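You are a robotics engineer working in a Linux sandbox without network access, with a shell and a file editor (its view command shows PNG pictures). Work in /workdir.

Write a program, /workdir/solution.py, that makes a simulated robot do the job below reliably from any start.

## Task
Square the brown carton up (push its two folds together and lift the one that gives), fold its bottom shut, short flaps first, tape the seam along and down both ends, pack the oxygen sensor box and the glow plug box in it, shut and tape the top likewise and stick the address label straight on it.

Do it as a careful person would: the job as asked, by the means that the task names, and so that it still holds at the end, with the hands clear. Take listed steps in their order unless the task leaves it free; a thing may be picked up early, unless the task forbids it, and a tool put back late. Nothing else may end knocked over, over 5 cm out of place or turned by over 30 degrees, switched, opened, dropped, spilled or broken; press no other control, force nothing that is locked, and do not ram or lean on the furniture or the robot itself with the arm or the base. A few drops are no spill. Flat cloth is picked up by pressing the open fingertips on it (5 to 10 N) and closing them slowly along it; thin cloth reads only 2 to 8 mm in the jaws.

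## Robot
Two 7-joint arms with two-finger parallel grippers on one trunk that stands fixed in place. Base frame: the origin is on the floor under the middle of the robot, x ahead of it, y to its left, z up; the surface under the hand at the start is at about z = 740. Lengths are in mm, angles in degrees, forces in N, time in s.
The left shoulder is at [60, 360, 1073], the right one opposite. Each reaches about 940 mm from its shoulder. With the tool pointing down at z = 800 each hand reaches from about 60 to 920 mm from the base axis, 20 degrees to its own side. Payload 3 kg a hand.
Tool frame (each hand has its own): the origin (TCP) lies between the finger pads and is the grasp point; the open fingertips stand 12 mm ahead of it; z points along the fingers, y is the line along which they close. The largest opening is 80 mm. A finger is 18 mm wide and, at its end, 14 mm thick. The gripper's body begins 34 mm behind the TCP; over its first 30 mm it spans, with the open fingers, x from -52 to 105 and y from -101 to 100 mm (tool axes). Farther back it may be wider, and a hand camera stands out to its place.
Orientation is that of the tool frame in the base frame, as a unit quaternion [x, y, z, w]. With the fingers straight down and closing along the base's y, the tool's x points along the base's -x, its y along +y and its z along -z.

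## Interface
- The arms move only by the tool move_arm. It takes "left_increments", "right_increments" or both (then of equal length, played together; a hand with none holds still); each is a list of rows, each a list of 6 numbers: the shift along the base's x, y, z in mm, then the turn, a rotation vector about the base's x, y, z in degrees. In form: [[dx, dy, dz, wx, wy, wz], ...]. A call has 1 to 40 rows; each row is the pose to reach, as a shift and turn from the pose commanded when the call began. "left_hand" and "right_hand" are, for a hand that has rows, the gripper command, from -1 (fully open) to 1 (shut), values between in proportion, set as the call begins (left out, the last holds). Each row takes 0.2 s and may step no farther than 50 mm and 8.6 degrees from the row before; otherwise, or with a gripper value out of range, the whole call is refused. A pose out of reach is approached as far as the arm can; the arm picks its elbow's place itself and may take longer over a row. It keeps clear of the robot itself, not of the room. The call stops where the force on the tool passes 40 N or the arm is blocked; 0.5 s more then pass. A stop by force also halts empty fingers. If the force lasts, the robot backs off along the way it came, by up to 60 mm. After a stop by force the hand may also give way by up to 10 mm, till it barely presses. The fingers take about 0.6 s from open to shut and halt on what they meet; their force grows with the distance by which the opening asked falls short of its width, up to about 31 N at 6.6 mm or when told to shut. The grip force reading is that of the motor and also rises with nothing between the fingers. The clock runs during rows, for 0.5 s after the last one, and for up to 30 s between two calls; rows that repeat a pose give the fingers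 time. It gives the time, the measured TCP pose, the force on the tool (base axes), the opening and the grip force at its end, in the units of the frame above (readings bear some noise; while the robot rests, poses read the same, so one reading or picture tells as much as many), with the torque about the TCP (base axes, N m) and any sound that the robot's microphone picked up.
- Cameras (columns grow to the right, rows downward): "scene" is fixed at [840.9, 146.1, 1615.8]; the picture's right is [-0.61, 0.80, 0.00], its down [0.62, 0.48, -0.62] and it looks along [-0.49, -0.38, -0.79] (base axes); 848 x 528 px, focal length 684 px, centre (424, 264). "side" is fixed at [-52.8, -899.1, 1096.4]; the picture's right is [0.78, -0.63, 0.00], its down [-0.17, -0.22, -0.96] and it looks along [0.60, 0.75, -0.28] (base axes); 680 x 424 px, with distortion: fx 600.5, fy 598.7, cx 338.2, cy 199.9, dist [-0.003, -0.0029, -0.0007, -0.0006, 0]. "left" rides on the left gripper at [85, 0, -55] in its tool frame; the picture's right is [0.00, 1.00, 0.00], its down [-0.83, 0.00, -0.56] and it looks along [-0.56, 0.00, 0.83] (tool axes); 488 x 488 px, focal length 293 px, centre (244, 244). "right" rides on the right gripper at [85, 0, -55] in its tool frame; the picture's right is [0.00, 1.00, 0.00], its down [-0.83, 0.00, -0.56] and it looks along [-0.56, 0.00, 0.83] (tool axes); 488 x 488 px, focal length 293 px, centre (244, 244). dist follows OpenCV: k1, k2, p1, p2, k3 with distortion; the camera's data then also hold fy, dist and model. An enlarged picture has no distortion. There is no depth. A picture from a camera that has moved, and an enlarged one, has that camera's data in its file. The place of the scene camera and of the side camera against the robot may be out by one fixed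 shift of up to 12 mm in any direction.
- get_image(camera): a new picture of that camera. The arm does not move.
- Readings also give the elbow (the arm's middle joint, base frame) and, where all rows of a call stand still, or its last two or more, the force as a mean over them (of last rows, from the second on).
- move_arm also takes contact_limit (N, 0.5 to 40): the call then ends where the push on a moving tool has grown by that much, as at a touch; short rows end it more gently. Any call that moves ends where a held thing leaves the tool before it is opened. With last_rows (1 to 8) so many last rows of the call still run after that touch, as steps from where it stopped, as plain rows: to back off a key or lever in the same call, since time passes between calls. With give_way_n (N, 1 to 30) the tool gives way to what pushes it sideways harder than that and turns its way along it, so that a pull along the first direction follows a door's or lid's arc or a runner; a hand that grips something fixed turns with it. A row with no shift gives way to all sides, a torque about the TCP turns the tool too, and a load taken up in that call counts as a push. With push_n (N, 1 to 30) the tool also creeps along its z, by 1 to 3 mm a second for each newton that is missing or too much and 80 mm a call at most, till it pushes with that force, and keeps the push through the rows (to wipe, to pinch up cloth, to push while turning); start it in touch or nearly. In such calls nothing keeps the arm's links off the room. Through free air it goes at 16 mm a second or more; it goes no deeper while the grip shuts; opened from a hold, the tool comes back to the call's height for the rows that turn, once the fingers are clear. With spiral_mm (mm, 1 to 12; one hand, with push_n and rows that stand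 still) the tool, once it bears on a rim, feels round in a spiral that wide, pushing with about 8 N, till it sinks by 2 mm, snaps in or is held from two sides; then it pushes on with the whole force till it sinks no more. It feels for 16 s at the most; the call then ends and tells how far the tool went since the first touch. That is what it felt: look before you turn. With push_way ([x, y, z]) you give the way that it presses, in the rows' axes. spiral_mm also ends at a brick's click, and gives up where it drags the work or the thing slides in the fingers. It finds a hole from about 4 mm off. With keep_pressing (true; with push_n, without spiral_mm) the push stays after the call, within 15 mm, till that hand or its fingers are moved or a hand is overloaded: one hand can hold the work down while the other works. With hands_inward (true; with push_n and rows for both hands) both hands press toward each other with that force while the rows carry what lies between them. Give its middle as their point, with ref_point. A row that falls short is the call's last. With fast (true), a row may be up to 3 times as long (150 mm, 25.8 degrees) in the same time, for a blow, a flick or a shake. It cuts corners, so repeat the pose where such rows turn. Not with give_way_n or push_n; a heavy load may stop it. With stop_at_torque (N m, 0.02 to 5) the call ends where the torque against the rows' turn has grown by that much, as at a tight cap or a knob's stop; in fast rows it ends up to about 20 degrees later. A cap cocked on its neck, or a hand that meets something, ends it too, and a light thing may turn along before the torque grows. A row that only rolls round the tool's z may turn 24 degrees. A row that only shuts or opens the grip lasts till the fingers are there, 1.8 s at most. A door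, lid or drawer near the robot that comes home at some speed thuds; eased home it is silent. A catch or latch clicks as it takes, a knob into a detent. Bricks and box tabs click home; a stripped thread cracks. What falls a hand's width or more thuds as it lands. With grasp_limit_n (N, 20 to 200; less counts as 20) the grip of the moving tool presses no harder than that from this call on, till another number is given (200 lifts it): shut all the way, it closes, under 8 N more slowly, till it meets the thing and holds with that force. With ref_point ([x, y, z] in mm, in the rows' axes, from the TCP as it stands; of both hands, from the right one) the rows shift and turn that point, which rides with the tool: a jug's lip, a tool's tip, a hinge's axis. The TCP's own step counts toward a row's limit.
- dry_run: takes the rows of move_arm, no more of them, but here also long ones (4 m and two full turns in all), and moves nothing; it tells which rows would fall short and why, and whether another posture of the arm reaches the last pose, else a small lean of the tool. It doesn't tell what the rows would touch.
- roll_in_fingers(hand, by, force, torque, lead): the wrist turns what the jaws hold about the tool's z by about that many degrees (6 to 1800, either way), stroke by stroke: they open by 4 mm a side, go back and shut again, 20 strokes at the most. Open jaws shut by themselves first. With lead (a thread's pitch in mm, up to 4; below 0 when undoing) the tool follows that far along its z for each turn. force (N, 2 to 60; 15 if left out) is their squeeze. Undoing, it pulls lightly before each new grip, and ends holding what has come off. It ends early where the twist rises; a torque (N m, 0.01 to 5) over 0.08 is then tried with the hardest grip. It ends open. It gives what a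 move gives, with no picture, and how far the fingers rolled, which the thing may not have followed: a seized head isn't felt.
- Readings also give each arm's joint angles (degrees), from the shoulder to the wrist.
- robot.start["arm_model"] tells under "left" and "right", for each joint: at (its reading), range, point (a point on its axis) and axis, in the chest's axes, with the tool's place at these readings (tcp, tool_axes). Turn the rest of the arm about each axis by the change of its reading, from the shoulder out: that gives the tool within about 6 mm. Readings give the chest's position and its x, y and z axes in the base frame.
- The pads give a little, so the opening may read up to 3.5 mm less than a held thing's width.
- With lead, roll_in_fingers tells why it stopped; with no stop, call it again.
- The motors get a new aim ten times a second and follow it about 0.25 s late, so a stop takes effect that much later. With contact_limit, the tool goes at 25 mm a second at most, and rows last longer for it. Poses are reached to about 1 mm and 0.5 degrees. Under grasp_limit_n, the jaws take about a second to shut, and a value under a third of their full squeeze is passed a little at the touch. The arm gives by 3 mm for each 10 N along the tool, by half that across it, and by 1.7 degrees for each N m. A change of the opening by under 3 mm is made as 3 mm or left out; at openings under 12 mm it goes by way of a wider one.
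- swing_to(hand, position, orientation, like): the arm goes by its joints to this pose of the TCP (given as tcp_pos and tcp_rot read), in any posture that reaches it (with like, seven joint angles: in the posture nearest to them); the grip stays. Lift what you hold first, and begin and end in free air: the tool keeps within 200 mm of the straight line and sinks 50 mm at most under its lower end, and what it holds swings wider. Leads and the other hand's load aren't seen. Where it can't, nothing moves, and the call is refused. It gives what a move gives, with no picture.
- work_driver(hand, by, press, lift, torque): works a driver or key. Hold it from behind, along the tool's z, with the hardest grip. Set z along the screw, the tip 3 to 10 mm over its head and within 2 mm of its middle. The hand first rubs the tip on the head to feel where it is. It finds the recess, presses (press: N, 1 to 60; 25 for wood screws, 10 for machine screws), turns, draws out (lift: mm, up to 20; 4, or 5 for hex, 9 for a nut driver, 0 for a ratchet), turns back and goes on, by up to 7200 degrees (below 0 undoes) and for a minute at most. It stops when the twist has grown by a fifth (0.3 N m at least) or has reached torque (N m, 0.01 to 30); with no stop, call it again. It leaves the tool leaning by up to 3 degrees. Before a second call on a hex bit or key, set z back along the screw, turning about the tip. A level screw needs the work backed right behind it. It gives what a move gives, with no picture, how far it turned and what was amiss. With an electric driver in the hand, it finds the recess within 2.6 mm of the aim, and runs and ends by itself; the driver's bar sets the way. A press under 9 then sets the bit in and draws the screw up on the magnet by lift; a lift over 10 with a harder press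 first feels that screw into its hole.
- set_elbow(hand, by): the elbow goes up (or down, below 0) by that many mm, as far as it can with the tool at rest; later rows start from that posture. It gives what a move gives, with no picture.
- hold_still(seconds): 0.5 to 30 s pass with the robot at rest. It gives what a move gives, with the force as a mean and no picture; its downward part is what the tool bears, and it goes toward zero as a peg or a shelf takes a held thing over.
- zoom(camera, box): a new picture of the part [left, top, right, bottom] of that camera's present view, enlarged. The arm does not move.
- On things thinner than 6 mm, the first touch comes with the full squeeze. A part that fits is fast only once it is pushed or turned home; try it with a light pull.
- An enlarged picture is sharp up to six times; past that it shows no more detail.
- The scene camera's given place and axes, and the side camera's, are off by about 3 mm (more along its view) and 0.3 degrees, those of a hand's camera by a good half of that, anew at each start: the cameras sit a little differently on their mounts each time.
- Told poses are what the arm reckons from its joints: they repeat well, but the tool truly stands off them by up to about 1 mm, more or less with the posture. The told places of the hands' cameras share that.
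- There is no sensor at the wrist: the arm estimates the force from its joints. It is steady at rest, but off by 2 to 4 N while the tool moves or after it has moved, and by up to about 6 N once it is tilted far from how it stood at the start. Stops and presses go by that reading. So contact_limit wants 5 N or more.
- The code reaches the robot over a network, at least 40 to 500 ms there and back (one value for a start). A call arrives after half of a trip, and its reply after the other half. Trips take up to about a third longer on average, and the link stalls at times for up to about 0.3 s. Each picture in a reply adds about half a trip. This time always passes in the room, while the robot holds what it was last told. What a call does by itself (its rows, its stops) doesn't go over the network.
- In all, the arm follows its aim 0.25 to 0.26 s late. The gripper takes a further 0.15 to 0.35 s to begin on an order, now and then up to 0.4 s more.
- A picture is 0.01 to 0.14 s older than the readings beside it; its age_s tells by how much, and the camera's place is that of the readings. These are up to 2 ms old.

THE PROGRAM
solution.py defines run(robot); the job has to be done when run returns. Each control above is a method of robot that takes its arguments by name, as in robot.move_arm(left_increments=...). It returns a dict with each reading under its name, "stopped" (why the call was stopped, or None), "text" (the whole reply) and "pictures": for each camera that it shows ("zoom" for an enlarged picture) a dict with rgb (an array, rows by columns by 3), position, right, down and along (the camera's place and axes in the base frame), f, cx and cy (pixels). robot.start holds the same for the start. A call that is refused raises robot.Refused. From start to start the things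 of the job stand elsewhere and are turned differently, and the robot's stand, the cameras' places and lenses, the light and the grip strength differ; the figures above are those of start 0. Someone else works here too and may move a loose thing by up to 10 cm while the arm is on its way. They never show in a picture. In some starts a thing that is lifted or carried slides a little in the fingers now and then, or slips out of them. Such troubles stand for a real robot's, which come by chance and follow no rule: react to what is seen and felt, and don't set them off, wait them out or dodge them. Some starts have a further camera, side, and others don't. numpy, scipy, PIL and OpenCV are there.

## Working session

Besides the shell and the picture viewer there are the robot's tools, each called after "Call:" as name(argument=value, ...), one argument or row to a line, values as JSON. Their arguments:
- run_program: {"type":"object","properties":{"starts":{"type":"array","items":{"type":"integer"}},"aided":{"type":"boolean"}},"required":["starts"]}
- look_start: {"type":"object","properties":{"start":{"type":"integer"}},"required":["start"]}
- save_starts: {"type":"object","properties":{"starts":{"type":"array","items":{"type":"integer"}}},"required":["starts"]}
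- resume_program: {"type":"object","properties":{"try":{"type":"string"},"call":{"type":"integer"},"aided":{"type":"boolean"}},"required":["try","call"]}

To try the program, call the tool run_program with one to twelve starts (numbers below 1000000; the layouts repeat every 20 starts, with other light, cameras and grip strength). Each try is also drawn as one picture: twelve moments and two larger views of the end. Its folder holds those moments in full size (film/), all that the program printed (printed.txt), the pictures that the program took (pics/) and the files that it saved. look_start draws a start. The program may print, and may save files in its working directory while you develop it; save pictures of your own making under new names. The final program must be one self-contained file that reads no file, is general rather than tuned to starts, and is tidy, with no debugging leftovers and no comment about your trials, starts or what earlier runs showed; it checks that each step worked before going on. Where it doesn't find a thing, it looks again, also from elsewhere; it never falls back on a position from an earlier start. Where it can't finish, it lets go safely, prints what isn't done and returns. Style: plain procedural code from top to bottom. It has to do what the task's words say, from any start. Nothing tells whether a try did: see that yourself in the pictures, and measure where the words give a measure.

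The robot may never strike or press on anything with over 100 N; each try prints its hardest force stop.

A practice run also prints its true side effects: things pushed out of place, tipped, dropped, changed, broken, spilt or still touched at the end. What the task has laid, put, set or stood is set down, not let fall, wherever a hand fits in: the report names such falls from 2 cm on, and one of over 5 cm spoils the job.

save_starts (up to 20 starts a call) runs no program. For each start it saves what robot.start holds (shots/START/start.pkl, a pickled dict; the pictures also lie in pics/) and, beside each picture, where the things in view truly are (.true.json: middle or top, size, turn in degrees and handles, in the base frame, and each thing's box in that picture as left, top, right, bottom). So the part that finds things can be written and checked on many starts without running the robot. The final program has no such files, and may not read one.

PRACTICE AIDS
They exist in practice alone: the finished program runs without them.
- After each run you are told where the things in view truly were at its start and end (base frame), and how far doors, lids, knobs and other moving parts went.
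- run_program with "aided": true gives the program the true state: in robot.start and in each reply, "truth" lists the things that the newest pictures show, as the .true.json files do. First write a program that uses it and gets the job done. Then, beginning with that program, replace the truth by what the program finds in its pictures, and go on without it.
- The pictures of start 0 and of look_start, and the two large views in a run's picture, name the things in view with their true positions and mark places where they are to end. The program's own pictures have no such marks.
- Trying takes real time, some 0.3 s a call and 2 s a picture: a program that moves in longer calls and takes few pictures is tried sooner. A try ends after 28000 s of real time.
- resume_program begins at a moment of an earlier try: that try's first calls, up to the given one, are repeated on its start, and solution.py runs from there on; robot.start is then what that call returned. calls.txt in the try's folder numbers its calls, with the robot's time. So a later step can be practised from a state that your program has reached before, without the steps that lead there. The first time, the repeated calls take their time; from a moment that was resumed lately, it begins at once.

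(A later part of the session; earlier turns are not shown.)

```bash
cd /workdir; cat src/1_core.py src/2_arms.py
```

```text
"""Erect, tape, pack, shut and label a carton with two arms.

Poses are 4 x 4 matrices in the base frame (mm). Each two-handed stroke is laid out in the
carton's own frame; a model of the arms then picks the place on the table where it fits.
"""
import itertools

import cv2
import numpy as np
from scipy.optimize import minimize
from scipy.spatial.transform import Rotation

X, Y, Z = np.eye(3)
HANDS = ('left', 'right')
SIDE = {'left': 1, 'right': -1}
TABLE = 740.0
GIVE = 0.28       # mm by which an arm yields to each newton

bot = {}      # the robot, its last reply, the poses commanded and what the hands hold
world = {}    # where things were last seen


class Trouble(Exception):
    """A step did not go as it should."""


# ------------------------------------------------------------------ geometry
def sin(degrees):
    return np.sin(np.radians(degrees))


def cos(degrees):
    return np.cos(np.radians(degrees))


def unit(v):
    return np.asarray(v, float) / np.linalg.norm(v)


def shift(v):
    T = np.eye(4)
    T[:3, 3] = v
    return T


def turn(axis, degrees):
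    T = np.eye(4)
    T[:3, :3] = Rotation.from_rotvec(np.radians(degrees) * np.asarray(axis, float)).as_matrix()
    return T


def place(x, y, azimuth, height=0.0):
    return shift((x, y, TABLE + height)) @ turn(Z, azimuth)


def tool(at, fingers, camera):
    """The tool pose at a point, with the fingers one way and the camera's side toward another."""
    T = shift(at)
    T[:3, 2] = unit(fingers)
    T[:3, 1] = unit(np.cross(fingers, camera))
    T[:3, 0] = np.cross(T[:3, 1], T[:3, 2])
    return T


def raised(T, by):
    return shift(Z * by) @ T


def azimuth(T):
    return np.degrees(np.arctan2(T[..., 1, 0], T[..., 0, 0]))


def apply(T, points):
    return points @ np.swapaxes(T[..., :3, :3], -1, -2) + T[..., None, :3, 3]


def twist(a, b):
    """The turn from pose a to pose b, as a rotation vector in degrees."""
    return np.degrees(Rotation.from_matrix(b[..., :3, :3] @ np.swapaxes(a[..., :3, :3], -1, -2)).as_rotvec())


def apart(a, b):
    return np.linalg.norm(a[:3, 3] - b[:3, 3]) + 2 * np.linalg.norm(twist(a, b))


def blend(a, b, part):
    T = np.array(a)
    T[..., :3, :3] = Rotation.from_rotvec(np.radians(twist(a, b)) * part).as_matrix() @ a[..., :3, :3]
    T[..., :3, 3] += (b[..., :3, 3] - a[..., :3, 3]) * part
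    return T


def filled(path, step, swivel):
    """The path with poses put in between; each of its entries is a stack of poses."""
    rows = [path[0]]
    for a, b in zip(path, path[1:]):
        way = np.linalg.norm(b[..., :3, 3] - a[..., :3, 3], axis=-1).max()
        count = int(np.ceil(max(1, way / step, np.linalg.norm(twist(a, b), axis=-1).max() / swivel)))
        rows += [blend(a, b, k / count) for k in range(1, count + 1)]
    return rows


# ------------------------------------------------------------------ moving
def call(control, **arguments):
    reply = getattr(bot['robot'], control)(**arguments)
    if 'left_tcp_pos' in reply:
        bot['reply'] = reply
    return reply


def reading(hand, name):
    return np.array(bot['reply'][hand + '_' + name], float)


def measured(hand):
    T = shift(reading(hand, 'tcp_pos'))
    T[:3, :3] = Rotation.from_quat(reading(hand, 'tcp_rot')).as_matrix()
    return T


def move(paths, speed=50.0, swivel=25.0, opening=None, **options):
    """Take the hands through their poses together, at no more than speed mm/s and swivel degrees/s."""
    hands = list(paths)
    keys = np.stack([[bot[h], *np.reshape(paths[h], (-1, 4, 4))] for h in hands], axis=1)
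    rows = filled(keys, speed / 5, swivel / 5)[1:]
    size = min(40, int(850 / swivel))
    for first in range(0, len(rows), size):
        part = np.array(rows[first:first + size])
        for i, h in enumerate(hands):
            options[h + '_increments'] = np.hstack([part[:, i, :3, 3] - bot[h][:3, 3], twist(bot[h], part[:, i])]).round(3).tolist()
            if opening is not None:
                options[h + '_hand'] = 1 - opening / 40
        reply = call('move_arm', **options)
        short = 'out of reach' in reply['text']
        for i, h in enumerate(hands):
            bot[h] = measured(h) if reply['stopped'] or short or 'push_n' in options else part[-1, i]
            if 'push_n' in options and not reply['stopped']:
                bot[h][:3, 3] += np.array(options.get('push_way', bot[h][:3, 2])) * options['push_n'] * GIVE
        if reply['stopped'] and 'as much as was asked' in reply['stopped']:
            return True
        if reply['stopped'] or short:
            raise Trouble(reply['stopped'] or 'a pose was out of reach')
    return False


def stroke(frame, paths, rows=slice(None), **options):
    """Play some of the poses of a stroke that is laid out in a frame."""
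    return move({h: frame @ np.array(p)[rows] for h, p in paths.items()}, **options)


def feel_way(frame, paths, rows, limit=12, **options):
    """Play poses where nothing should be in the way."""
    if stroke(frame, paths, rows, contact_limit=limit, **options):
        raise Trouble('a hand met something in its way')


def nudge(hands, way, **options):
    return move({h: shift(way) @ bot[h] for h in hands}, **options)


def jaws(hands, opening, **options):
    move({h: [bot[h]] * 4 for h in hands}, opening=opening, **options)


def close_on(hands, name, thinnest, thickest, force=200):
    jaws(hands, 0, grasp_limit_n=force)
    jaws(hands, 0)
    if not all(thinnest < reading(h, 'opening') < thickest for h in hands):
        raise Trouble('%s is not between the fingers' % name)


# ------------------------------------------------------------------ a model of the arms
# Balls (x, y, z, radius) that cover a hand in its tool frame; the first four are its fingers.
HAND = np.array([(0, y, z, r) for y, z, r in ((-27, 2, 10), (27, 2, 10), (-33, -20, 12), (33, -20, 12))]
                + [(0, y, -52, 18) for y in range(-84, 85, 24)] + [(0, y, -76, 25) for y in range(-76, 77, 38)]
                + [(-39, 0, -60, 15), (-39, 0, -72, 15), (100, 0, -67, 19), (65, 0, -80, 14), (0, 0, -135, 48),
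                   (15, 68, -132, 27), (15, -68, -132, 27), (0, 0, -195, 52), (0, 0, -235, 54)], float)
NO_LOAD = np.zeros((0, 4))
USUAL_JOINTS = np.array([0, 0, 0, 120, 0, 60, -45.0])
REST = np.array([-20, -20, 0, 120, 0, 80, -20.0])


def load_arms(start):
    chest, axes = np.array(start['chest position']), np.array(start['chest axes']).T
    for h in HANDS:
        model = start['arm_model'][h]
        axis = np.array([unit(axes @ a) for a in model['axis']])
        tip = shift(chest + axes @ model['tcp'])
        tip[:3, :3] = Rotation.from_matrix(axes @ np.array(model['tool_axes']).T).as_matrix()
        bot[h, 'arm'] = dict(at=np.array(model['at']), range=np.array(model['range']).T, axis=axis, tip=tip,
                             point=np.array(model['point']) @ axes.T + chest, cross=np.array([np.cross(np.eye(3), a) for a in axis]))


def forward(hand, joints):
    """Tool poses, joint points and joint axes for rows of joint angles."""
    arm = bot[hand, 'arm']
    angle = (joints - arm['at'])[..., None, None]
    turns = np.eye(3) + sin(angle) * arm['cross'] + (1 - cos(angle)) * (arm['cross'] @ arm['cross'])
    T = np.tile(np.eye(4), (len(joints), 1, 1))
    points, axes = np.zeros((2, len(joints), 7, 3))
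    for i in range(7):
        points[:, i], axes[:, i] = T[:, :3, :3] @ arm['point'][i] + T[:, :3, 3], T[:, :3, :3] @ arm['axis'][i]
        T[:, :3, :3] = T[:, :3, :3] @ turns[:, i]
        T[:, :3, 3] = points[:, i] - T[:, :3, :3] @ arm['point'][i]
    return T @ arm['tip'], points, axes


def inverse(hand, joints, goals, rounds):
    """The least joint motion toward the goals, and by how many mm they are still missed."""
    low, high = bot[hand, 'arm']['range']
    for i in range(rounds + 1):
        T, points, axes = forward(hand, joints)
        M = goals[:, :3, :3] @ np.swapaxes(T[:, :3, :3], 1, 2)
        spin = (M - np.swapaxes(M, 1, 2))[:, [2, 0, 1], [1, 2, 0]] / 2
        size = np.linalg.norm(spin, axis=1) + 1e-9
        spin *= (np.arctan2(size, (np.trace(M, axis1=1, axis2=2) - 1) / 2) / size)[:, None]
        error = np.hstack([(goals[:, :3, 3] - T[:, :3, 3]) / 1000, spin])
        if i == rounds:
            return joints, np.linalg.norm(error * [1000, 1000, 1000, 200, 200, 200], axis=1)
        J = np.concatenate([np.cross(axes, T[:, None, :3, 3] - points) / 1000, axes], axis=2)
        for _ in range(2):
            change = np.degrees(J @ np.linalg.solve(np.swapaxes(J, 1, 2) @ J + 1e-5 * np.eye(6), error[..., None]))[..., 0]
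            J = J * ~((joints <= low) & (change < 0) | (joints >= high) & (change > 0))[..., None]
        change *= np.minimum(1, 30 / (np.abs(change).max(axis=1, keepdims=True) + 1e-9))
        joints = np.clip(joints + change, low, high)


def balls(hand, joints, load=NO_LOAD):
    """Balls that cover hand, load and arm (the six last are its fixed stand), for joint angles of any shape."""
    T, P, A = forward(hand, joints.reshape(-1, 7))
    ahead = A[:, 4] * np.sign(np.sum(A[:, 4] * (P[:, 4] - P[:, 3]), axis=1, keepdims=True))
    links = [(P[:, 4] - ahead * d - A[:, 5] * s * SIDE[hand], r) for d, s, r in
             ((0, 0, 58), (0, 70, 58), (65, 90, 34), (120, 82, 32), (175, 50, 48), (230, 0, 60), (310, 0, 60))]
    links += [(P[:, 3] + A[:, 3] * s, 62) for s in (-55, 55)] + [(P[:, 0] + (P[:, 2] - P[:, 0]) * t, 62) for t in (0.85, 0.6)]
    links += [(P[:, 0] + (P[:, 2] - P[:, 0]) * 0.35, 62)] + [(P[:, 1] + A[:, 1] * s, 62) for s in (-92, 92)]
    links += [(P[:, 0] - Z * d, r) for d, r in ((0, 62), (95, 64), (200, 75))]
    held = np.vstack([HAND, load])
    middles = np.concatenate([apply(T, held[:, :3]), np.stack([c for c, r in links], axis=1)], axis=1)
    radii = np.r_[held[:, 3], [r for c, r in links]]
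    return middles.reshape(*joints.shape[:-1], -1, 3), radii


def gap(a, b):
    """The least distance between two sets of balls."""
    square = (a[0] ** 2).sum(-1)[..., :, None] + (b[0] ** 2).sum(-1)[..., None, :] - 2 * a[0] @ np.swapaxes(b[0], -1, -2)
    return (np.sqrt(np.maximum(square, 0)) - a[1][:, None] - b[1]).min(axis=(-1, -2))


def clearance(middles, radii, ignore=()):
    """The least distance of balls from the things that stand on the table."""
    least = np.full(middles.shape[:-2], 1000.0)
    for name, blocks in world['blocks'].items():
        for T, half in blocks if name not in ignore else ():
            out = np.abs((middles - T[:3, 3]) @ T[:3, :3]) - half
            distance = np.linalg.norm(np.maximum(out, 0), axis=-1) + np.minimum(out.max(axis=-1), 0)
            least = np.minimum(least, (distance - radii).min(axis=-1))
    return least


def lack(have, want):
    """A cost that is nil where there is as much room as wanted, and 10 where there is none."""
    return 10 * (np.maximum(want - have, 0) / want) ** 2


def other(hand):
    return HANDS[1 - HANDS.index(hand)]


def arm_now(hand):
    return balls(hand, reading(hand, 'joint angles'), bot[hand, 'load'])


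def follow(hand, rows, seeds, ignore=('carton',), load=NO_LOAD, beside=None):
    """For each column of rows of tool poses: the cost of the best posture that follows it, and its joint angles."""
    count = rows.shape[1]
    spread = np.random.default_rng(bot['failures']).uniform(-1, 1, (seeds, 7)) * [50, 20, 50, 20, 110, 30, 0]
    spread[:2] = 0
    spread[:, 6] = np.resize([-75, 75], seeds)
    joints = np.tile(USUAL_JOINTS + spread, (count, 1))
    joints[:, 0] += np.repeat(np.degrees(np.arctan2(360 - rows[0, :, 1, 3] * SIDE[hand], rows[0, :, 0, 3])), seeds)
    goals = np.repeat(rows, seeds, axis=1)
    joints, miss = inverse(hand, joints, goals[0], 18)
    track = [joints]
    for goal in goals[1:]:
        joints, missed = inverse(hand, joints, goal, 3)
        miss = np.maximum(miss, missed)
        track.append(joints)
    track = np.array(track)
    low, high = bot[hand, 'arm']['range']
    cost = 10 * np.maximum(miss - 1, 0) + lack(np.minimum(track - low, high - track).min(axis=(0, 2)), 10)
    cost += np.maximum(np.abs(np.diff(track, axis=0, prepend=track[:1])).max(axis=(0, 2)) - 25, 0) / 2
    cost += np.abs(track[..., [0, 2]]).max(axis=(0, 2)) / 100
    alive = np.flatnonzero(cost < 100)
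    if len(alive):
        stand, rooms = arm_now(other(hand)), []
        for i, joints in enumerate(track[:, alive]):
            middles, radii = balls(hand, joints, load)
            moving, height = (middles[:, :-6], radii[:-6]), middles[..., 2] - radii - TABLE
            rooms.append([lack(clearance(*moving, ignore), 15), lack(height[:, 4:len(HAND)].min(axis=1), 15),
                          lack(height[:, -17:-8].min(axis=1), 50), lack(gap(moving, (stand[0][-6:], stand[1][-6:])) - 15, 35),
                          lack(gap((middles[:, :-15], radii[:-15]), (middles[:, -6:], radii[-6:])) - 8, 18)])
            if beside is not None:
                rooms[-1].append(lack(gap(moving, (beside[0][i, alive // seeds], beside[1])) + (5 if i else -12), 20))
        cost[alive] += np.max(rooms, axis=0).sum(axis=0)
    best = np.arange(count) * seeds + cost.reshape(count, seeds).argmin(axis=1)
    return cost[best], track[:, best]


def rehearse(paths, seeds=4, loads={}, **options):
    """The cost of playing paths together, and the joint angles. A path's entries are poses or stacks of alternatives.

    Each arm in turn picks its posture beside that of the other."""
    hands = list(paths)
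    keys = np.concatenate([np.reshape(paths[h], (len(paths[h]), -1, 4, 4)) for h in hands], axis=1)
    rows = np.split(np.array(filled(keys, 70, 16)), len(hands), axis=1)
    costs, tracks, beside = {}, {}, None
    for h, own in list(zip(hands, rows)) * len(hands):
        costs[h], tracks[h] = follow(h, own, seeds, load=loads.get(h, NO_LOAD), beside=beside, **options)
        beside = balls(h, tracks[h], loads.get(h, NO_LOAD))
    return sum(costs.values()), tracks


def at(frames, paths):
    """A stroke put into each of several frames."""
    return {h: np.asarray(frames) @ np.array(p)[:, None] for h, p in paths.items()}


def easiest(options, lay_out, drawbacks=0, **how):
    """The one of several options whose stroke the arms play most easily."""
    strokes = [lay_out(option) for option in options]
    cost = rehearse({h: np.stack([s[h] for s in strokes], axis=1) for h in strokes[0]}, **how)[0]
    return options[int(np.argmin(cost + drawbacks))]


# ------------------------------------------------------------------ going from one stroke to the next
def swing(hand, joints, halvings=2):
    """Go to a posture by the joints; a swing that is refused as a whole is tried in halves."""
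    T = forward(hand, joints[None])[0][0]
    try:
        reply = call('swing_to', hand=hand, position=T[:3, 3].tolist(), like=joints.tolist(),
                     orientation=Rotation.from_matrix(T[:3, :3]).as_quat().tolist())
    except bot['robot'].Refused:
        if not halvings:
            raise
        swing(hand, (reading(hand, 'joint angles') + joints) / 2, halvings - 1)
        return swing(hand, joints, halvings - 1)
    bot[hand] = measured(hand)
    if reply['stopped']:
        raise Trouble(reply['stopped'])


def room_on_way(legs):
    """The least room that swings by the joints, one after the other, leave to the things and the other arm."""
    now = {h: reading(h, 'joint angles') for h in HANDS}
    least = []
    for hand, joints in legs:
        middles, radii = balls(hand, np.linspace(now[hand], joints, 20), bot[hand, 'load'])
        moving = middles[:, :-6], radii[:-6]
        room = np.minimum(clearance(*moving), gap(moving, balls(other(hand), now[other(hand)], bot[other(hand), 'load'])) + 20)
        least.append(np.minimum(room, (moving[0][..., 2] - moving[1]).min(axis=1) - TABLE)[1:].min())
        now[hand] = joints
    return min(least)


def travel(goals):
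    """Swing the arms to postures, directly where there is room, else by way of their rest."""
    direct = [[(h, goals[h]) for h in order] for order in itertools.permutations(goals)]
    detours = [[(h, REST) for h in first] + legs
               for first in (['left'], ['right'], HANDS, HANDS[::-1]) for legs in direct]
    routes = [legs for legs in direct + detours if all(h in goals or not bot[h, 'busy'] for h, joints in legs)]
    refusal = None
    for attempt in range(4):
        legs = routes.pop(int(np.argmax([min(room_on_way(legs), 35) for legs in routes])))
        try:
            for hand, joints in legs:
                if np.abs(joints - reading(hand, 'joint angles')).max() > 1:
                    swing(hand, joints)
            return
        except bot['robot'].Refused as error:
            refusal = error
            if not routes:
                break
    raise Trouble('no way for the arm: %s' % refusal)


def rest(*hands):
    travel({h: REST for h in hands})


def take_up(frame, paths, **how):
    """Bring the hands to the start of a stroke, in postures that can play all of it."""
    cost, tracks = rehearse(at([frame], paths), seeds=40, **how)
    if cost[0] > 60:
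        raise Trouble('the arms have no room for this')
    goals = {h: track[0, 0] for h, track in tracks.items()}
    for h in HANDS:
        if h not in goals and not bot[h, 'busy'] and gap(balls(other(h), tracks[other(h)]), arm_now(h)).min() < 60:
            goals[h] = REST
    travel(goals)
    stroke(frame, paths, slice(1), speed=100)
```

```bash
cd /workdir; cat src/3_strokes.py
```

```text
# ------------------------------------------------------------------ the carton and the strokes that work it
# The carton's frame lies in the middle of its walls, x along the seam and z toward the end that is worked on.
BOARD = 3.5
LENGTH, WIDTH, FLAP = 240.0, 170.0, 86.0
HALF = np.array([LENGTH / 2 + BOARD, WIDTH / 2 + BOARD, 52.3])     # outside, when shut
SHORT_HINGE = np.array([(LENGTH + BOARD) / 2, 0, 46.0])
LONG_HINGE = np.array([0, (WIDTH + BOARD) / 2, 50.0])
RIM = 137.0                                                       # the height of open flaps
OPEN = np.array([HALF[0], HALF[1], RIM])
TIP, PAD = 12.0, 14.0                                             # a finger's reach past the TCP and its thickness

# The tape gun's frame lies in the middle of its outline, x toward the nose and z along the roll's axle.
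ROLLER, ROLLER_RADIUS = np.array([141.5, -50.5, 0]), 12.0
ROLL, ROLL_RADIUS = np.array([36.0, 9.0, 0]), 53.5
GUN_RESTS = {'plate down': shift(Z * 29), 'plate up': shift(Z * 27) @ turn(Y, -3) @ turn(X, 180),
             'on its roll': shift(Z * 50) @ turn(Y, -21) @ turn(X, -90), 'on its back': shift(Z * 45) @ turn(Y, 7) @ turn(X, 90)}
GUN = np.array([(x, -16.5, 0, 16) for x in range(-140, -20, 25)] + [(105, -35, -10, 24), (141.5, -50.5, 14, 13), (141.5, -50.5, -14, 13)]
               + [(36 + 26 * cos(a), 9 + 26 * sin(a), 0, 33) for a in range(0, 360, 60)], float)
GUN_GRIP = shift((-39, -16.5, 2)) @ turn(Y, -17) @ tool((0, 0, 0), -Z, -X)      # the hand leans toward the end of the handle
GUN_PICK = GUN_RESTS['plate down'] @ GUN_GRIP
GUN_LOAD = np.column_stack([apply(np.linalg.inv(GUN_GRIP), GUN[:, :3]), GUN[:, 3]])

# A box's frame lies under its middle, x along it.
BOX_PLAY = 6.0                                                    # between its sides and the open fingers
BOX_LOAD = np.array([(x, 0, 11, 30) for x in (-22, 7, 37, 66)], float)

LABEL_LENGTH, LABEL_WIDTH, FEEDER_HEIGHT = 114.0, 76.0, 75.0
LABEL_OFFSET = -26.0                                              # from the middle of the feeder to that of the label
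LABEL_PLACE = np.array([0, -41, HALF[2]])                         # on one long flap
LABEL_LOAD = np.array([(x, 0, z, 24) for x in (-18, 18) for z in (30, 65, 95)], float)


def corners(low, high):
    return np.array(list(itertools.product(*zip(low, high))), float)


def paired(rows):
    """Paths for both hands from rows of (left, right) poses."""
    return dict(zip(HANDS, map(list, zip(*rows))))


def pressing(middle, spot, camera):
    """The fingertips of both hands come down on a face, on either side of its middle."""
    return {h: [tool(middle + np.multiply(spot, SIDE[h]) + Z * (up + TIP), -Z, camera * SIDE[h]) for up in (170, 50, 9, 5)] for h in HANDS}


def flat_press():
    """A lying carton's frame is under the wall that stays down, x toward the left fold."""
    return pressing((-WIDTH / 2, 0, 2 * BOARD), (115, 0, 0), X)


def shut_press(height):
    return pressing(Z * (height + HALF[2]), (80, 66, 0), Y)


def drift(angle):
    """How far the carton is pushed to the right as it opens, which keeps its left wall off the left hand."""
    return np.interp(angle, [15, 55, 90], [0, 30, 100])


def fold_poses(angle, squeeze):
    """Fingers at the two folds of a carton opened by an angle.

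    The left wall rises against the back of the left hand; at last the right hand leans over till its back lies on the top."""
    fold = LENGTH / 2 - drift(angle)
    left = turn(Y, np.interp(angle, [60, 100], [0, 18])) @ tool((0, 0, TIP), -Z, X)
    left = raised(left, 2 - apply(left, np.array([[9, 0, TIP]]))[0, 2])
    back = apply(left, np.array([(-9, 0, TIP), (-52, 0, -46), (-52, 0, -81)]))
    wall = (np.maximum(back[:, 2] - BOARD, 0) * -cos(angle) + BOARD) / sin(angle)
    reach = max(BOARD * sin(angle) - back[0, 0], *(wall - back[:, 0])[1:])
    lean = np.interp(angle, [25, 70, 100], [0, 30, 48])
    out, down = np.array([-cos(lean), 0, sin(lean)]), np.array([-sin(lean), 0, -cos(lean)])
    corner = np.array([fold - LENGTH - WIDTH * cos(angle), 0, BOARD + WIDTH * sin(angle)])
    skin = BOARD * max(sin(angle - lean), sin(lean)) - squeeze
    return shift(X * (fold + reach - squeeze)) @ left, tool(corner + down * (7.4 - TIP) + out * (skin + 9), down, out)


def squaring(angle=2, squeeze=10.0):
    """Down beside the folds, squeeze, and lift the right fold until the walls stand."""
    angles = [angle] + [a for a in (5, 8, 14, *range(20, 101, 10)) if a > angle + 2]
    rows = [[raised(T, z) for T in fold_poses(angle, -7)] for z in (200, 70, 0)]
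    return paired(rows + [fold_poses(a, np.interp(a, [8, 20, 40], [squeeze, 3, 0.7])) for a in angles])


def overbending():
    """Board springs back, so the walls are pushed on well past square and eased back."""
    there = [fold_poses(a, 0.7)[1] for a in (100, 109, 118, 127, 135)]
    back = [shift(X * (drift(a) - drift(90))) @ fold_poses(a, -2.5)[1] for a in (130, 120, 110, 100, 90, 80)]
    return {'right': there + back + [shift(way) @ back[-1] for way in ((-30, 0, 50), (-50, 0, 150))]}


def trimming(angle):
    """Fingertips on the top of the lying carton draw it over the wall below."""
    top = WIDTH + 2 * BOARD + TIP
    return {'right': [tool((x, 0, top + up), -Z, -X) for x, up in ((-40, 120), (-40, 25), (-40, -1.5), (WIDTH * cos(angle) - 40, -1.5),
                                                                   (WIDTH * cos(angle) - 40, 25), (-40, 120))]}


def tips_on_walls(axis, spot, camera, clear):
    """Flat fingertips on two opposite walls, or that far clear of them."""
    return [tool(spot + axis * side * (HALF @ axis + TIP + clear), -axis * side, camera) for side in (1, -1)]


def carried(start, end, lift, outline, count=6):
    """Frames from start to end that keep the lowest corner of the outline just over the table."""
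    frames = [blend(start, end, part) for part in np.linspace(0, 1, count)]
    floor = apply(start, outline)[:, 2].min()
    return [raised(T, floor + lift - apply(T, outline)[:, 2].min()) for T in frames] + [end]


def rolling(start, end, axis, spot, camera, outline):
    """Squeeze two walls between the fingertips, roll the carton from start to end in the air and let go."""
    def hold(frame, clear, up=0):
        return [raised(frame @ T, up) for T in tips_on_walls(axis, spot, camera, clear)]
    rows = [hold(start, 35, 200), hold(start, 20), hold(start, 4), hold(start, -3.5)]
    rows += [hold(frame, -3.5) for frame in carried(start, end, 12, outline)]
    return paired(rows + [hold(end, 8), hold(end, 15, 70), hold(end, 40, 220)])


def standing_up(start, end):
    """From lying on a long wall to standing bottom up."""
    lying = start @ shift(Z * HALF[1]) @ turn(X, -90)
    return rolling(lying, end @ shift(Z * RIM), X, np.array([0, -55, 10]), Z - Y, corners(-OPEN, OPEN))


def on_end(frame):
    return frame @ shift(Z * HALF[0]) @ turn(Y, 90)


def turning_on_end(start, end):
    """From standing bottom up to standing on a short wall, the open top toward the robot."""
    return rolling(start @ shift(Z * RIM), on_end(end), Y, np.array([-45, 0, 0]), Z - X, corners(-OPEN, HALF))


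def carrying(start, end, flap, offset, spread, skew=0.0, bent=(0, 0)):
    """Pinch the two long flaps, carry the carton from start to end, squaring it on the way, and bend the flaps outward."""
    def hold(frame, up=0, bends=(0, 0), askew=0.0):
        poses = []
        for s, side in ((1, flap), (-1, -flap)):
            hinge = LONG_HINGE * (1, side, 1) + (s * offset + side * LONG_HINGE[1] * sin(askew), 0, up)
            poses.append(frame @ shift(hinge) @ turn(X, side * bends[side < 0]) @ tool(Z * (FLAP - 13), -Z, X * s * offset))
        return poses
    rows = [hold(start, up, np.clip(bent, -20, 20).tolist(), skew) for up in (120, 45, 0)]
    rows += [hold(frame, 10) for frame in (start, blend(start, end, 0.5), end)] + [hold(end)]
    rows += [hold(end, 0, (bend, bend)) for bend in (-16, -32, -12)] if spread else []
    return paired(rows + [hold(end, 120, (-12 * spread,) * 2)])


def pinching(spread=False):
    return carrying(np.eye(4), np.eye(4), 1, 80, spread)


def flap_point(hinge, outward, angle, radius):
    """A point on the outer face of a flap that is folded in by an angle."""
    return hinge + (Z * cos(angle) - outward * sin(angle)) * radius + (outward * cos(angle) + Z * sin(angle)) * BOARD / 2


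def short_flap_folding(camera):
    """One finger of each open hand takes a short flap far past flat, so that it springs back to flat."""
    def poses(angle, radius, up=0):
        reach = 40 + (PAD if angle <= 90 else 0)
        return [tool(flap_point(SHORT_HINGE * (s, 1, 1), X * s, angle, radius) + (reach * s, -33 * camera, TIP + up), -Z, Y * camera)
                for s in (1, -1)]
    rows = [poses(-14, 62, 140), poses(-14, 62, 45)] + [poses(a, 62) for a in (-14, 0, 15, 30, 45, 60, 75, 90)]
    rows += [poses(a, r) for a, r in ((105, 46), (120, 42), (135, 39), (150, 38), (177, 38), (140, 40), (115, 40), (91, 40))]
    return paired(rows + [poses(91, 40, 40), poses(91, 40, 200)])


def long_flap_folding():
    def poses(angle, up=0):
        lean = np.interp(angle, [0, 90], [8, 25])
        both = []
        for s in (1, -1):
            T = tool((0, 0, 0), -Z * cos(lean) - Y * s * sin(lean), Y * s)
            face = Y * s * cos(angle) + Z * sin(angle)
            edges = apply(T, np.array([(-9, 0, TIP), (9, 0, TIP)]))
            point = flap_point(LONG_HINGE * (1, s, 1), Y * s, angle, 56) + (25 * s, 0, up)
            both.append(shift(point - edges[0] + face * max(0, (edges[0] - edges[1]) @ face)) @ T)
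        return both
    rows = [poses(-32, 140), poses(-32, 55)] + [poses(a) for a in (-32, -15, 0, 15, 30, 45, 60, 75, 95, 70, 50, 30)]
    return paired(rows + [poses(10, 130)])


def gun_at(x, height, lean):
    """The hand that holds the gun with its roller over the seam at x, the handle leaning the way it goes, toward -x."""
    return shift((x, 0, HALF[2] + height)) @ tool((0, 0, 0), -Y, X * sin(lean) - Z * cos(lean)) @ shift(-ROLLER) @ GUN_GRIP


def holding(x, height, y=0.0, camera=180.0):
    """The fingertips on both long flaps."""
    return tool((x, y, HALF[2] + TIP + height), -Z, (cos(camera), sin(camera), 0))


def taping():
    """The legs of laying the tape up one end, along the seam and down the other, as (left hand's keys, gun's keys).

    The left hand holds the carton ahead of the gun, makes way for it and then holds behind it.
    The gun yields in the fingers, so its way lies well inside the walls."""
    return {'start': ([(-90, 85)], [(165, 130, 0)]),
            'astride': ([(-90, 25)], []),
            'hold': ([(-90, -6)], []),
            'to wall': ([], [(148, -47, 0)]),
            'up': ([], [(126, -47, 0), (114, -7, 0), (127, 7, 0), (119, 17, 0), (117, 17, 0)]),
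            'on top': ([], [(117, 9.5, 0)]),
            'first part': ([], [(76, 9.5, -3), (35, 9.5, -6)]),
            'make way': ([(-90, 45), (-90, 90, 220, 110)], []),
            'second part': ([], [(5, 9, 2), (-25, 8.5, 13), (-55, 8, 25)]),
            'come back': ([(70, 90, 220, 40), (70, 20, 50, 40)], []),
            'hold again': ([(70, -6, 50, 40)], []),
            'third part': ([], [(-88, 8, 27), (-119, 8.5, 30)]),
            'down': ([], [(-132, 12, 44), (-140, 5, 58), (-139, -5, 64), (-127, -8, 75), (-125, -35, 75)]),
            'cut': ([], [(-125, -37, 40)]),
            'leave': ([(70, 30, 50, 40), (70, 110, 70, 40)], [(-165, -30, 40), (-165, 70, 30)])}


def taping_paths():
    rows = [[None, None]]
    for holds, guns in taping().values():
        for hold, gun in itertools.zip_longest(holds, guns):
            rows.append([holding(*hold) if hold else rows[-1][0], gun_at(*gun) if gun else rows[-1][1]])
    return dict(reversed(paired(rows[1:]).items()))


RIGHTING_LEANS = 25, 32, 40


def righting(lean):
    """The left hand pinches the upper flap of the carton that stands on a short wall, and tips it onto its bottom."""
    start, end = on_end(np.eye(4)), shift((50, 0, HALF[2])) @ turn(Y, 180)
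    grip = tool((-SHORT_HINGE[0], 55 - lean, -128), Z * cos(lean) - Y * sin(lean), Y)
    off = [grip @ shift((0, 0, -back)) for back in (40, 70)]
    tipping = [T @ grip for T in carried(start, end, 0, corners(-OPEN, HALF), 10)[:-1]]
    return {'left': [raised(start @ off[1], 170), start @ off[1], start @ off[0]] + tipping + [end @ off[0], raised(end @ off[1], 70)]}


def picking(grip, hand):
    return {hand: [raised(grip, z) for z in (230, 70, 0)]}


def toppling(rest):
    """The fingers push the top of the roll, which tips a gun that stands on edge onto its plate."""
    roll, axle = apply(GUN_RESTS[rest], ROLL), GUN_RESTS[rest][:3, 2]
    return {'right': [tool(roll + axle * side + Z * up, -Z, axle) for side, up in ((65, 260), (65, 130), (65, 45), (-28, 45), (-28, 200))]}


def turning_over(goal):
    """Lifted by the end of its handle in a light grip, a gun that lies plate up swivels between the pads until it hangs.

    It is swung past the plumb line, stood on its nose and laid down on its plate at the goal."""
    def grip(x, z, lean):
        return shift((x, 16.5, z)) @ turn(Y, lean) @ tool((0, 0, 0), -Z, -X)
    lifting = [grip(x, z, -17) for x, z in ((-135, 260), (-135, 100), (-135, 28), (-115, 130), (-55, 230), (20, 330))]
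    arc = [grip(-145 + 280 * cos(a), 29 + 280 * sin(a), min(45, a)) for a in (55, 40, 25, 12, 3, 0)]
    laying = [grip(-20, 330, lean) for lean in (-17, 45)] + arc + [raised(arc[-1], 200)]
    return {'right': lifting + [goal @ turn(Z, 180) @ T for T in laying]}


def box_grip(end=0, x=-22, roll=0):
    return turn(Z, end) @ shift((x, 0, 31 + abs(roll) / 6)) @ turn(X, roll) @ tool((0, 0, 0), -Z, X)


def packing(floor, camera=1):
    """A box goes in across the seam, into the middle, where the short flaps miss it. The hand only just fits between the long walls."""
    return picking(shift((0, -7 * camera, floor - HALF[2])) @ turn(Z, 90 * camera) @ box_grip(), 'left')


def pitched(point, pitch):
    return tool(point, X * cos(pitch) - Z * sin(pitch), Y)


def peeling():
    """Scoop up the end of the label that sticks out of the feeder, and draw it off."""
    end = np.array([LABEL_OFFSET - LABEL_LENGTH / 2, 0, FEEDER_HEIGHT])
    points = (-50, 0, 180), (-40, 0, 70), (-30, 0, 0), (2, 0, 0), (8, 0, 12), (9, 0, 22), (3, 0, 45), (-25, 0, 110), (-50, 0, 180)
    return {'right': [pitched(end + p, 47) for p in points]}


def labelling():
    """The free end goes down first, then the middle; the left hand holds the carton while the fingers peel off."""
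    def back(pitch):
        return Z * sin(pitch) - X * cos(pitch)
    far = LABEL_PLACE + X * LABEL_LENGTH / 2
    rows = [pitched(far + back(rest) * 76 + back(pitch) * 33 + Z * up, pitch) for pitch, rest, up in
            ((47, 57, 120), (47, 57, 25), (47, 57, 15), (47, 50, -1), (50, 35, -1), (55, 20, -1), (62, 0, 1))]
    rows += [shift(way) @ rows[-1] for way in ((-12, 0, -6), (-50, 0, -6), (-60, 0, 130))]
    steady = [tool((95, 62, HALF[2] + TIP + up), -Z, Y) for up in [150, 20] + [-2] * 7 + [150]]
    return {'right': rows, 'left': steady}


def smoothing():
    """The fingertips press the label down, from the end that was laid first."""
    ways = [(44, 90)] + [(x, up) for x in (44, 22, 0, -22, -44) for up in (8, -3, 8)] + [(-44, 130)]
    return {'right': [tool(LABEL_PLACE + (x, 0, TIP + up), -Z, -X) for x, up in ways]}
```

```bash
cd /workdir; sed -n 1,330p src/5_steps.py
```

```text
# ------------------------------------------------------------------ choosing where to work
def rim_points(half, middle=(0, 0)):
    sides = np.linspace(-1, 1, 9)
    return np.array([(middle[0] + half[0] * a, middle[1] + half[1] * b, 12) for a in sides for b in sides if max(abs(a), abs(b)) == 1])


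def best_place(azimuths, strokes, means, footprint, support, height=0.0, loads={}):
    """The place near the carton where it stands free and the arms can play all the strokes, and the one that brings it there.

    A stroke may be given as a list of ways to play it."""
    here, strokes = world['carton'], [ways if isinstance(ways, list) else [ways] for ways in strokes]
    swept = footprint if world['stance'] == 'lying' else rim_points(HALF)

    def best_of(places):
        frames = np.array([here] + places)
        away = np.arange(len(frames)) > 0
        cost = np.linalg.norm(frames[:, :3, 3] - here[:3, 3], axis=1) / 150 + np.linalg.norm(twist(here, frames), axis=1) / 60 + 1.5 * away
        on_way = np.array([blend(np.broadcast_to(here, frames.shape), frames, part / 8) for part in range(1, 8)])
        cost += lack(clearance(apply(on_way, swept), 0, ('carton',)).min(axis=0), 10)
        cost += lack(clearance(apply(frames, footprint), 0, ('carton',)), 25)
        feet = apply(frames, support)
        cost += lack((feet[..., 0] - world['edge'][0] - world['edge'][1] * feet[..., 1]).min(axis=1), 20)
        for ways in strokes:
            for poses in at(raised(frames, height), ways[0]).values():
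                alive = cost < 30
                cost[alive] += lack(clearance(apply(poses[:, alive], HAND[:, :3]), HAND[:, 3], ('carton',)).min(axis=0), 12) / 2
        for ways in [*strokes, [means]]:
            alive = np.argsort(cost)[:700]
            alive = alive[cost[alive] < cost[alive[0]] + 25]
            frames, cost, away = frames[alive], cost[alive], away[alive]
            efforts = [rehearse(at(raised(frames, height), paths), loads=loads if ways is strokes[0] else {})[0] for paths in ways]
            cost += np.min(efforts, axis=0) * (away | (ways[0] is not means))
        return frames[cost.argmin()]
    rough = best_of([place(*figures) for figures in itertools.product(range(320, 721, 20), range(-380, 1, 25), azimuths)])
    return best_of([shift((x, y, 0)) @ rough @ turn(Z, a) for x, y, a in itertools.product((-10, 0, 10), (-12, 0, 12), (-2, 0, 2))])


# ------------------------------------------------------------------ the steps
def at_height(paths, height):
    return {h: [raised(T, height) for T in path] for h, path in paths.items()}


def find_lying():
    return find_carton('lying'), world['figures'][0]


def find_standing(height):
    """The frame in the middle of the standing carton's walls."""
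    return raised(find_carton('bottom up' if height == RIM else 'upright'), height)


def note_flaps(short, long):
    note_carton(world['carton'], world['stance'], short, short, long, long, 0)


def approach(frame, paths, **how):
    """Bring the hands to the start of a stroke on the carton, and see that it has not been moved meanwhile."""
    take_up(frame, paths, **how)
    if any(carton_has_moved(photo(h)) for h in paths if not bot[h, 'busy'] and reading(h, 'opening') > 75):
        raise Trouble('the carton has been moved')


def first_look():
    views = survey(*FINDERS)
    guesses = [(*(p[:2] + np.array([cos(a), sin(a)]) * WIDTH / 2), a) for p in patches(views, 'brown', 0, 30000) for a in range(10, 180, 20)]
    if not guesses:
        raise Trouble('could not find the carton')
    note_carton(place(*fit_carton(views, lambda: lying_shape(2), guesses, ())[0]), 'lying', 2)


def slide(paths, end):
    """Press on the carton with both hands and slide it over the table."""
    start = world['carton']
    approach(start, paths)
    stroke(start, paths, slice(1, 2), speed=150, opening=50)
    stroke(start, paths, slice(2, 3))
    stroke(start, paths, slice(3, 4), speed=10)
    move({h: [bot[h]] * 4 for h in HANDS}, push_n=7)
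    move({h: [end @ np.linalg.inv(start) @ bot[h]] for h in HANDS}, swivel=12, push_n=7)
    stroke(end, paths, slice(1, None, -1), speed=100)
    note_carton(end, world['stance'], *world['figures'])


def open_walls(frame, angle):
    frame = frame @ shift(X * drift(angle))
    paths, further = squaring(angle, min(10 + 1.3 * bot['failures'], 12.6)), overbending()
    approach(frame, paths)
    stroke(frame, paths, slice(1, 2), speed=150, opening=40)
    stroke(frame, paths, slice(2, 3), speed=40)
    stroke(frame, paths, slice(3, 4), speed=15)
    if angle < 8:
        stroke(frame, paths, slice(4, 9), speed=30)
        if np.linalg.norm(reading('right', 'force')) > 18:
            stroke(frame, paths, slice(7, 1, -1), speed=30)
            raise Trouble('the carton tilted and did not open')
    stroke(frame, paths, slice(9 if angle < 8 else 4, None), speed=40)
    for _ in range(2):
        nudge(['right'], Z * 0, push_n=18, push_way=[0, 0, -1], keep_pressing=True)
    move({'left': [frame @ shift(way) @ paths['left'][-1] for way in ((20, 0, 10), (50, 0, 90), (130, 0, 240))]}, speed=100)
    bot['right'] = frame @ further['right'][0]
    stroke(frame, further, slice(1, 3), speed=35, push_n=15, push_way=[0, 0, -1])
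    stroke(frame, further, slice(3, 5), speed=12, push_n=15, push_way=[0, 0, -1])
    call('hold_still', seconds=10 if angle < 8 else 30)
    stroke(frame, further, slice(5, -2), speed=20)
    stroke(frame, further, slice(-2, None), speed=100)
    note_carton(frame @ shift(-X * drift(90)), 'lying', 90)


def square_up():
    frame, angle = find_lying()
    if angle < 8:
        angle, squared = 2, shift(-X * drift(90))
        flat = rim_points(((LENGTH + WIDTH) / 2, RIM), (-WIDTH / 2, 0))
        strokes = [squaring(), overbending(), standing_up(squared, squared)]
        goal = best_place(np.arange(67.5, 121, 7.5), strokes, flat_press(), flat, rim_points((LENGTH / 2, 70)))
        if apart(frame, goal) > 1:
            slide(flat_press(), goal)
            frame = find_lying()[0]
    if angle < 87:
        open_walls(frame, angle)
        frame, angle = find_lying()
    for _ in range(3):
        if 1.2 < abs(angle - 90) < 15:
            paths = trimming(angle)
            approach(frame, paths)
            stroke(frame, paths, slice(1, 2), speed=120, opening=40)
            stroke(frame, paths, slice(2, 5), speed=15)
            stroke(frame, paths, slice(5, None), speed=120)
            frame, angle = find_lying()
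    if abs(angle - 90) > 3:
        raise Trouble('the walls stand at %.0f degrees' % angle)


def roll(paths):
    approach(np.eye(4), paths)
    move({h: p[1] for h, p in paths.items()}, speed=80, opening=45)
    stroke(np.eye(4), paths, slice(2, 3))
    stroke(np.eye(4), paths, slice(3, 4), speed=15)
    stroke(np.eye(4), paths, slice(4, -4), speed=75, swivel=20)
    stroke(np.eye(4), paths, slice(-4, -2), speed=25)
    stroke(np.eye(4), paths, slice(-2, None), speed=100)


def stand_bottom_up():
    if bot['failures']:
        find_carton('lying', 'bottom up')
    if world['stance'] == 'lying':
        paths = standing_up(np.eye(4), np.eye(4))
        end = best_place(np.arange(67.5, 121, 7.5), [at_height(pinching(), RIM)], paths, rim_points(HALF), rim_points(HALF))
        roll(standing_up(world['carton'], end))
        note_carton(end, 'bottom up', 0, 0, 0, 0, 0)
        find_carton('bottom up', 'lying')
    if world['stance'] == 'lying':
        raise Trouble('the carton still lies on its side')


def carry(end, height, spread):
    *bent, skew = world['figures'][2:]
    def lay_out(option):
        return carrying(raised(world['carton'], height), raised(end, height), *option, spread, skew if abs(skew) > 2 else 0, bent)
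    paths = lay_out(easiest(list(itertools.product((1, -1), (85, 62, 100, -85))), lay_out))
    approach(np.eye(4), paths)
    stroke(np.eye(4), paths, slice(1, 2), speed=120, opening=80)
    feel_way(np.eye(4), paths, slice(2, 3))
    close_on(HANDS, 'a flap', 1.5, 8)
    stroke(np.eye(4), paths, slice(3, 6), speed=60, swivel=20)
    stroke(np.eye(4), paths, slice(6, -1), speed=25, swivel=15)
    note_carton(end, world['stance'], *world['figures'])
    jaws(HANDS, 80)
    stroke(np.eye(4), paths, slice(-1, None), speed=120)


def spread_long_flaps(height, *further):
    """Bring the carton to where the short flaps can be folded, and bend the long ones out of the hands' way."""
    if bot['failures']:
        find_standing(height)
    strokes = [short_flap_folding(1), pinching(True), *further]
    carry(best_place(np.arange(40, 76, 5), strokes, pinching(), rim_points(HALF), rim_points(HALF), height), height, True)


def fold_short_flaps(height):
    if bot['failures']:
        spread_long_flaps(height)
    frame, paths = find_standing(height), short_flap_folding(1)
    approach(frame, paths)
    stroke(frame, paths, slice(1, 2), speed=120, opening=80)
    stroke(frame, paths, slice(2, 10))
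    flat = {h: reading(h, 'force') for h in HANDS}
    stroke(frame, paths, slice(10, 15), speed=20)
    pushes = [(flat[h] - reading(h, 'force')) @ frame[:3, 0] * SIDE[h] for h in HANDS]
    call('hold_still', seconds=1 + 3 * bot['failures'])
    stroke(frame, paths, slice(15, -1), speed=30)
    stroke(frame, paths, slice(-1, None), speed=150)
    if min(pushes) < 3:
        raise Trouble('a finger missed its short flap')
    find_standing(height)
    note_carton(world['carton'], world['stance'], 90, 90, *world['figures'][2:])


def fold_long_flaps(height):
    """Bring the carton to where it can be taped, and fold."""
    if bot['failures']:
        fold_short_flaps(height)
    goal = best_place(np.arange(11, 44, 4), [taping_paths(), long_flap_folding()], pinching(), rim_points(HALF), rim_points((90, 50)),
                      height, {'right': GUN_LOAD})
    if apart(goal, world['carton']) > 1:
        carry(goal, height, False)
    frame, paths = find_standing(height), long_flap_folding()
    approach(frame, paths)
    stroke(frame, paths, slice(1, 2), speed=120, opening=80)
    feel_way(frame, paths, slice(2, 9), 18)
    stroke(frame, paths, slice(9, 11), speed=20)
    call('hold_still', seconds=6)
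    stroke(frame, paths, slice(11, -1), speed=30)
    stroke(frame, paths, slice(-1, None), speed=150)
    note_flaps(90, 50)


def come_over(name, paths):
    """Bring the open hand over a thing, and lower as long as its camera shows the thing where it was; gives the thing's frame."""
    (hand, poses), = paths.items()
    for _ in range(4):
        take_up(world[name], paths, ignore=(name,))
        jaws([hand], 80)
        for row in range(2):
            expected = world[name]
            stroke(expected, paths, slice(row, row + 1), speed=120)
            found = FINDERS[name]([photo(hand)])
            if found is None or apart(found @ poses[2], expected @ poses[2]) > 20:
                break
            world[name] = blend(expected, found, 0.5) if row else found
        else:
            return world[name]
        stroke(expected, paths, slice(1), speed=120)
        if found is None:
            survey(name)
        else:
            world[name] = found
    raise Trouble('could not get over the ' + name)


def pick_up(hand, name, load, pose, home):
    """Note what the hand now holds and where it belongs, and lift it from the pose."""
    bot[hand, 'busy'], bot[hand, 'load'], bot[hand, 'home'] = name, load, home
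    world['blocks'].pop(name, None)
    stroke(np.eye(4), picking(pose, hand), slice(1, None, -1), speed=100)


def release(hand, opening=80):
    jaws([hand], opening, grasp_limit_n=200)
    bot[hand, 'busy'], bot[hand, 'load'] = None, NO_LOAD


def set_down(hand, pose):
    """Lower what the hand holds until it rests at about that pose, let go and rise."""
    move({hand: raised(pose, -8)}, speed=15, contact_limit=7)
    release(hand, max(reading(hand, 'opening') + 2 * BOX_PLAY, 56))
    stroke(np.eye(4), picking(pose, hand), slice(1, 2), speed=60)
    stroke(np.eye(4), picking(pose, hand), slice(1), speed=90, opening=80)


def put_back(hand):
    name, paths = bot[hand, 'busy'], picking(bot[hand, 'home'], hand)
    take_up(np.eye(4), paths, loads={hand: bot[hand, 'load']}, ignore=())
    move({hand: raised(bot[hand, 'home'], 20)}, speed=90)
    set_down(hand, bot[hand, 'home'])
    found = FINDERS[name]([photo(hand)])
    if found is not None:
        world[name] = found


def over_gun(paths):
    rest = world['gun rest']
    frame = come_over('tape gun', paths)
    if world['gun rest'] != rest:
        raise Trouble('the tape gun rests another way than it seemed to')
    return frame


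def topple_gun():
    paths = toppling(world['gun rest'])
    frame = over_gun(paths)
    world['gun rest'] = None
    feel_way(frame, paths, slice(2, 3), opening=24)
    stroke(frame, paths, slice(3, 4), speed=30)
    stroke(frame, paths, slice(4, None), speed=100, opening=80)
    survey('tape gun')


def turn_gun_over():
    def lay_out(goal):
        return {'right': world['tape gun'] @ turning_over(np.linalg.solve(world['tape gun'], goal))['right']}
    goal = easiest([world['home'] @ turn(Z, a) for a in (0, 180)], lay_out, ignore=('tape gun',))
    over_gun(turning_over(np.linalg.solve(world['tape gun'], goal)))
    paths = lay_out(goal)
    world['gun rest'] = None
    feel_way(np.eye(4), paths, slice(2, 3))
    close_on(['right'], 'the handle', 18, 27, 20)
    stroke(np.eye(4), paths, slice(3, -1))
    release('right')
    stroke(np.eye(4), paths, slice(-1, None), speed=100)
    survey('tape gun')


def take_gun():
    """A gun that has fallen is first brought to lie on its plate again."""
    if world['gun rest'] is None:
        survey('tape gun')
    if world['gun rest'] in ('on its roll', 'on its back'):
        topple_gun()
    if world['gun rest'] == 'plate up':
        turn_gun_over()
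    if world['gun rest'] != 'plate down':
        raise Trouble('the tape gun does not lie on its plate')
    paths = picking(GUN_PICK, 'right')
    frame = over_gun(paths)
    home = world.setdefault('home', frame)
    world['gun rest'] = None
    feel_way(frame, paths, slice(2, 3))
    close_on(['right'], 'the handle', 18, 27)
    pick_up('right', 'tape gun', GUN_LOAD, frame @ GUN_PICK, home @ GUN_PICK)


def bear_down(force):
    """Step the gun down until it presses with a force; gives the reading from before it touched."""
    nudge(['right'], Z * -1, speed=15)
    free, push = reading('right', 'force')[2], 0
    for _ in range(14):
```

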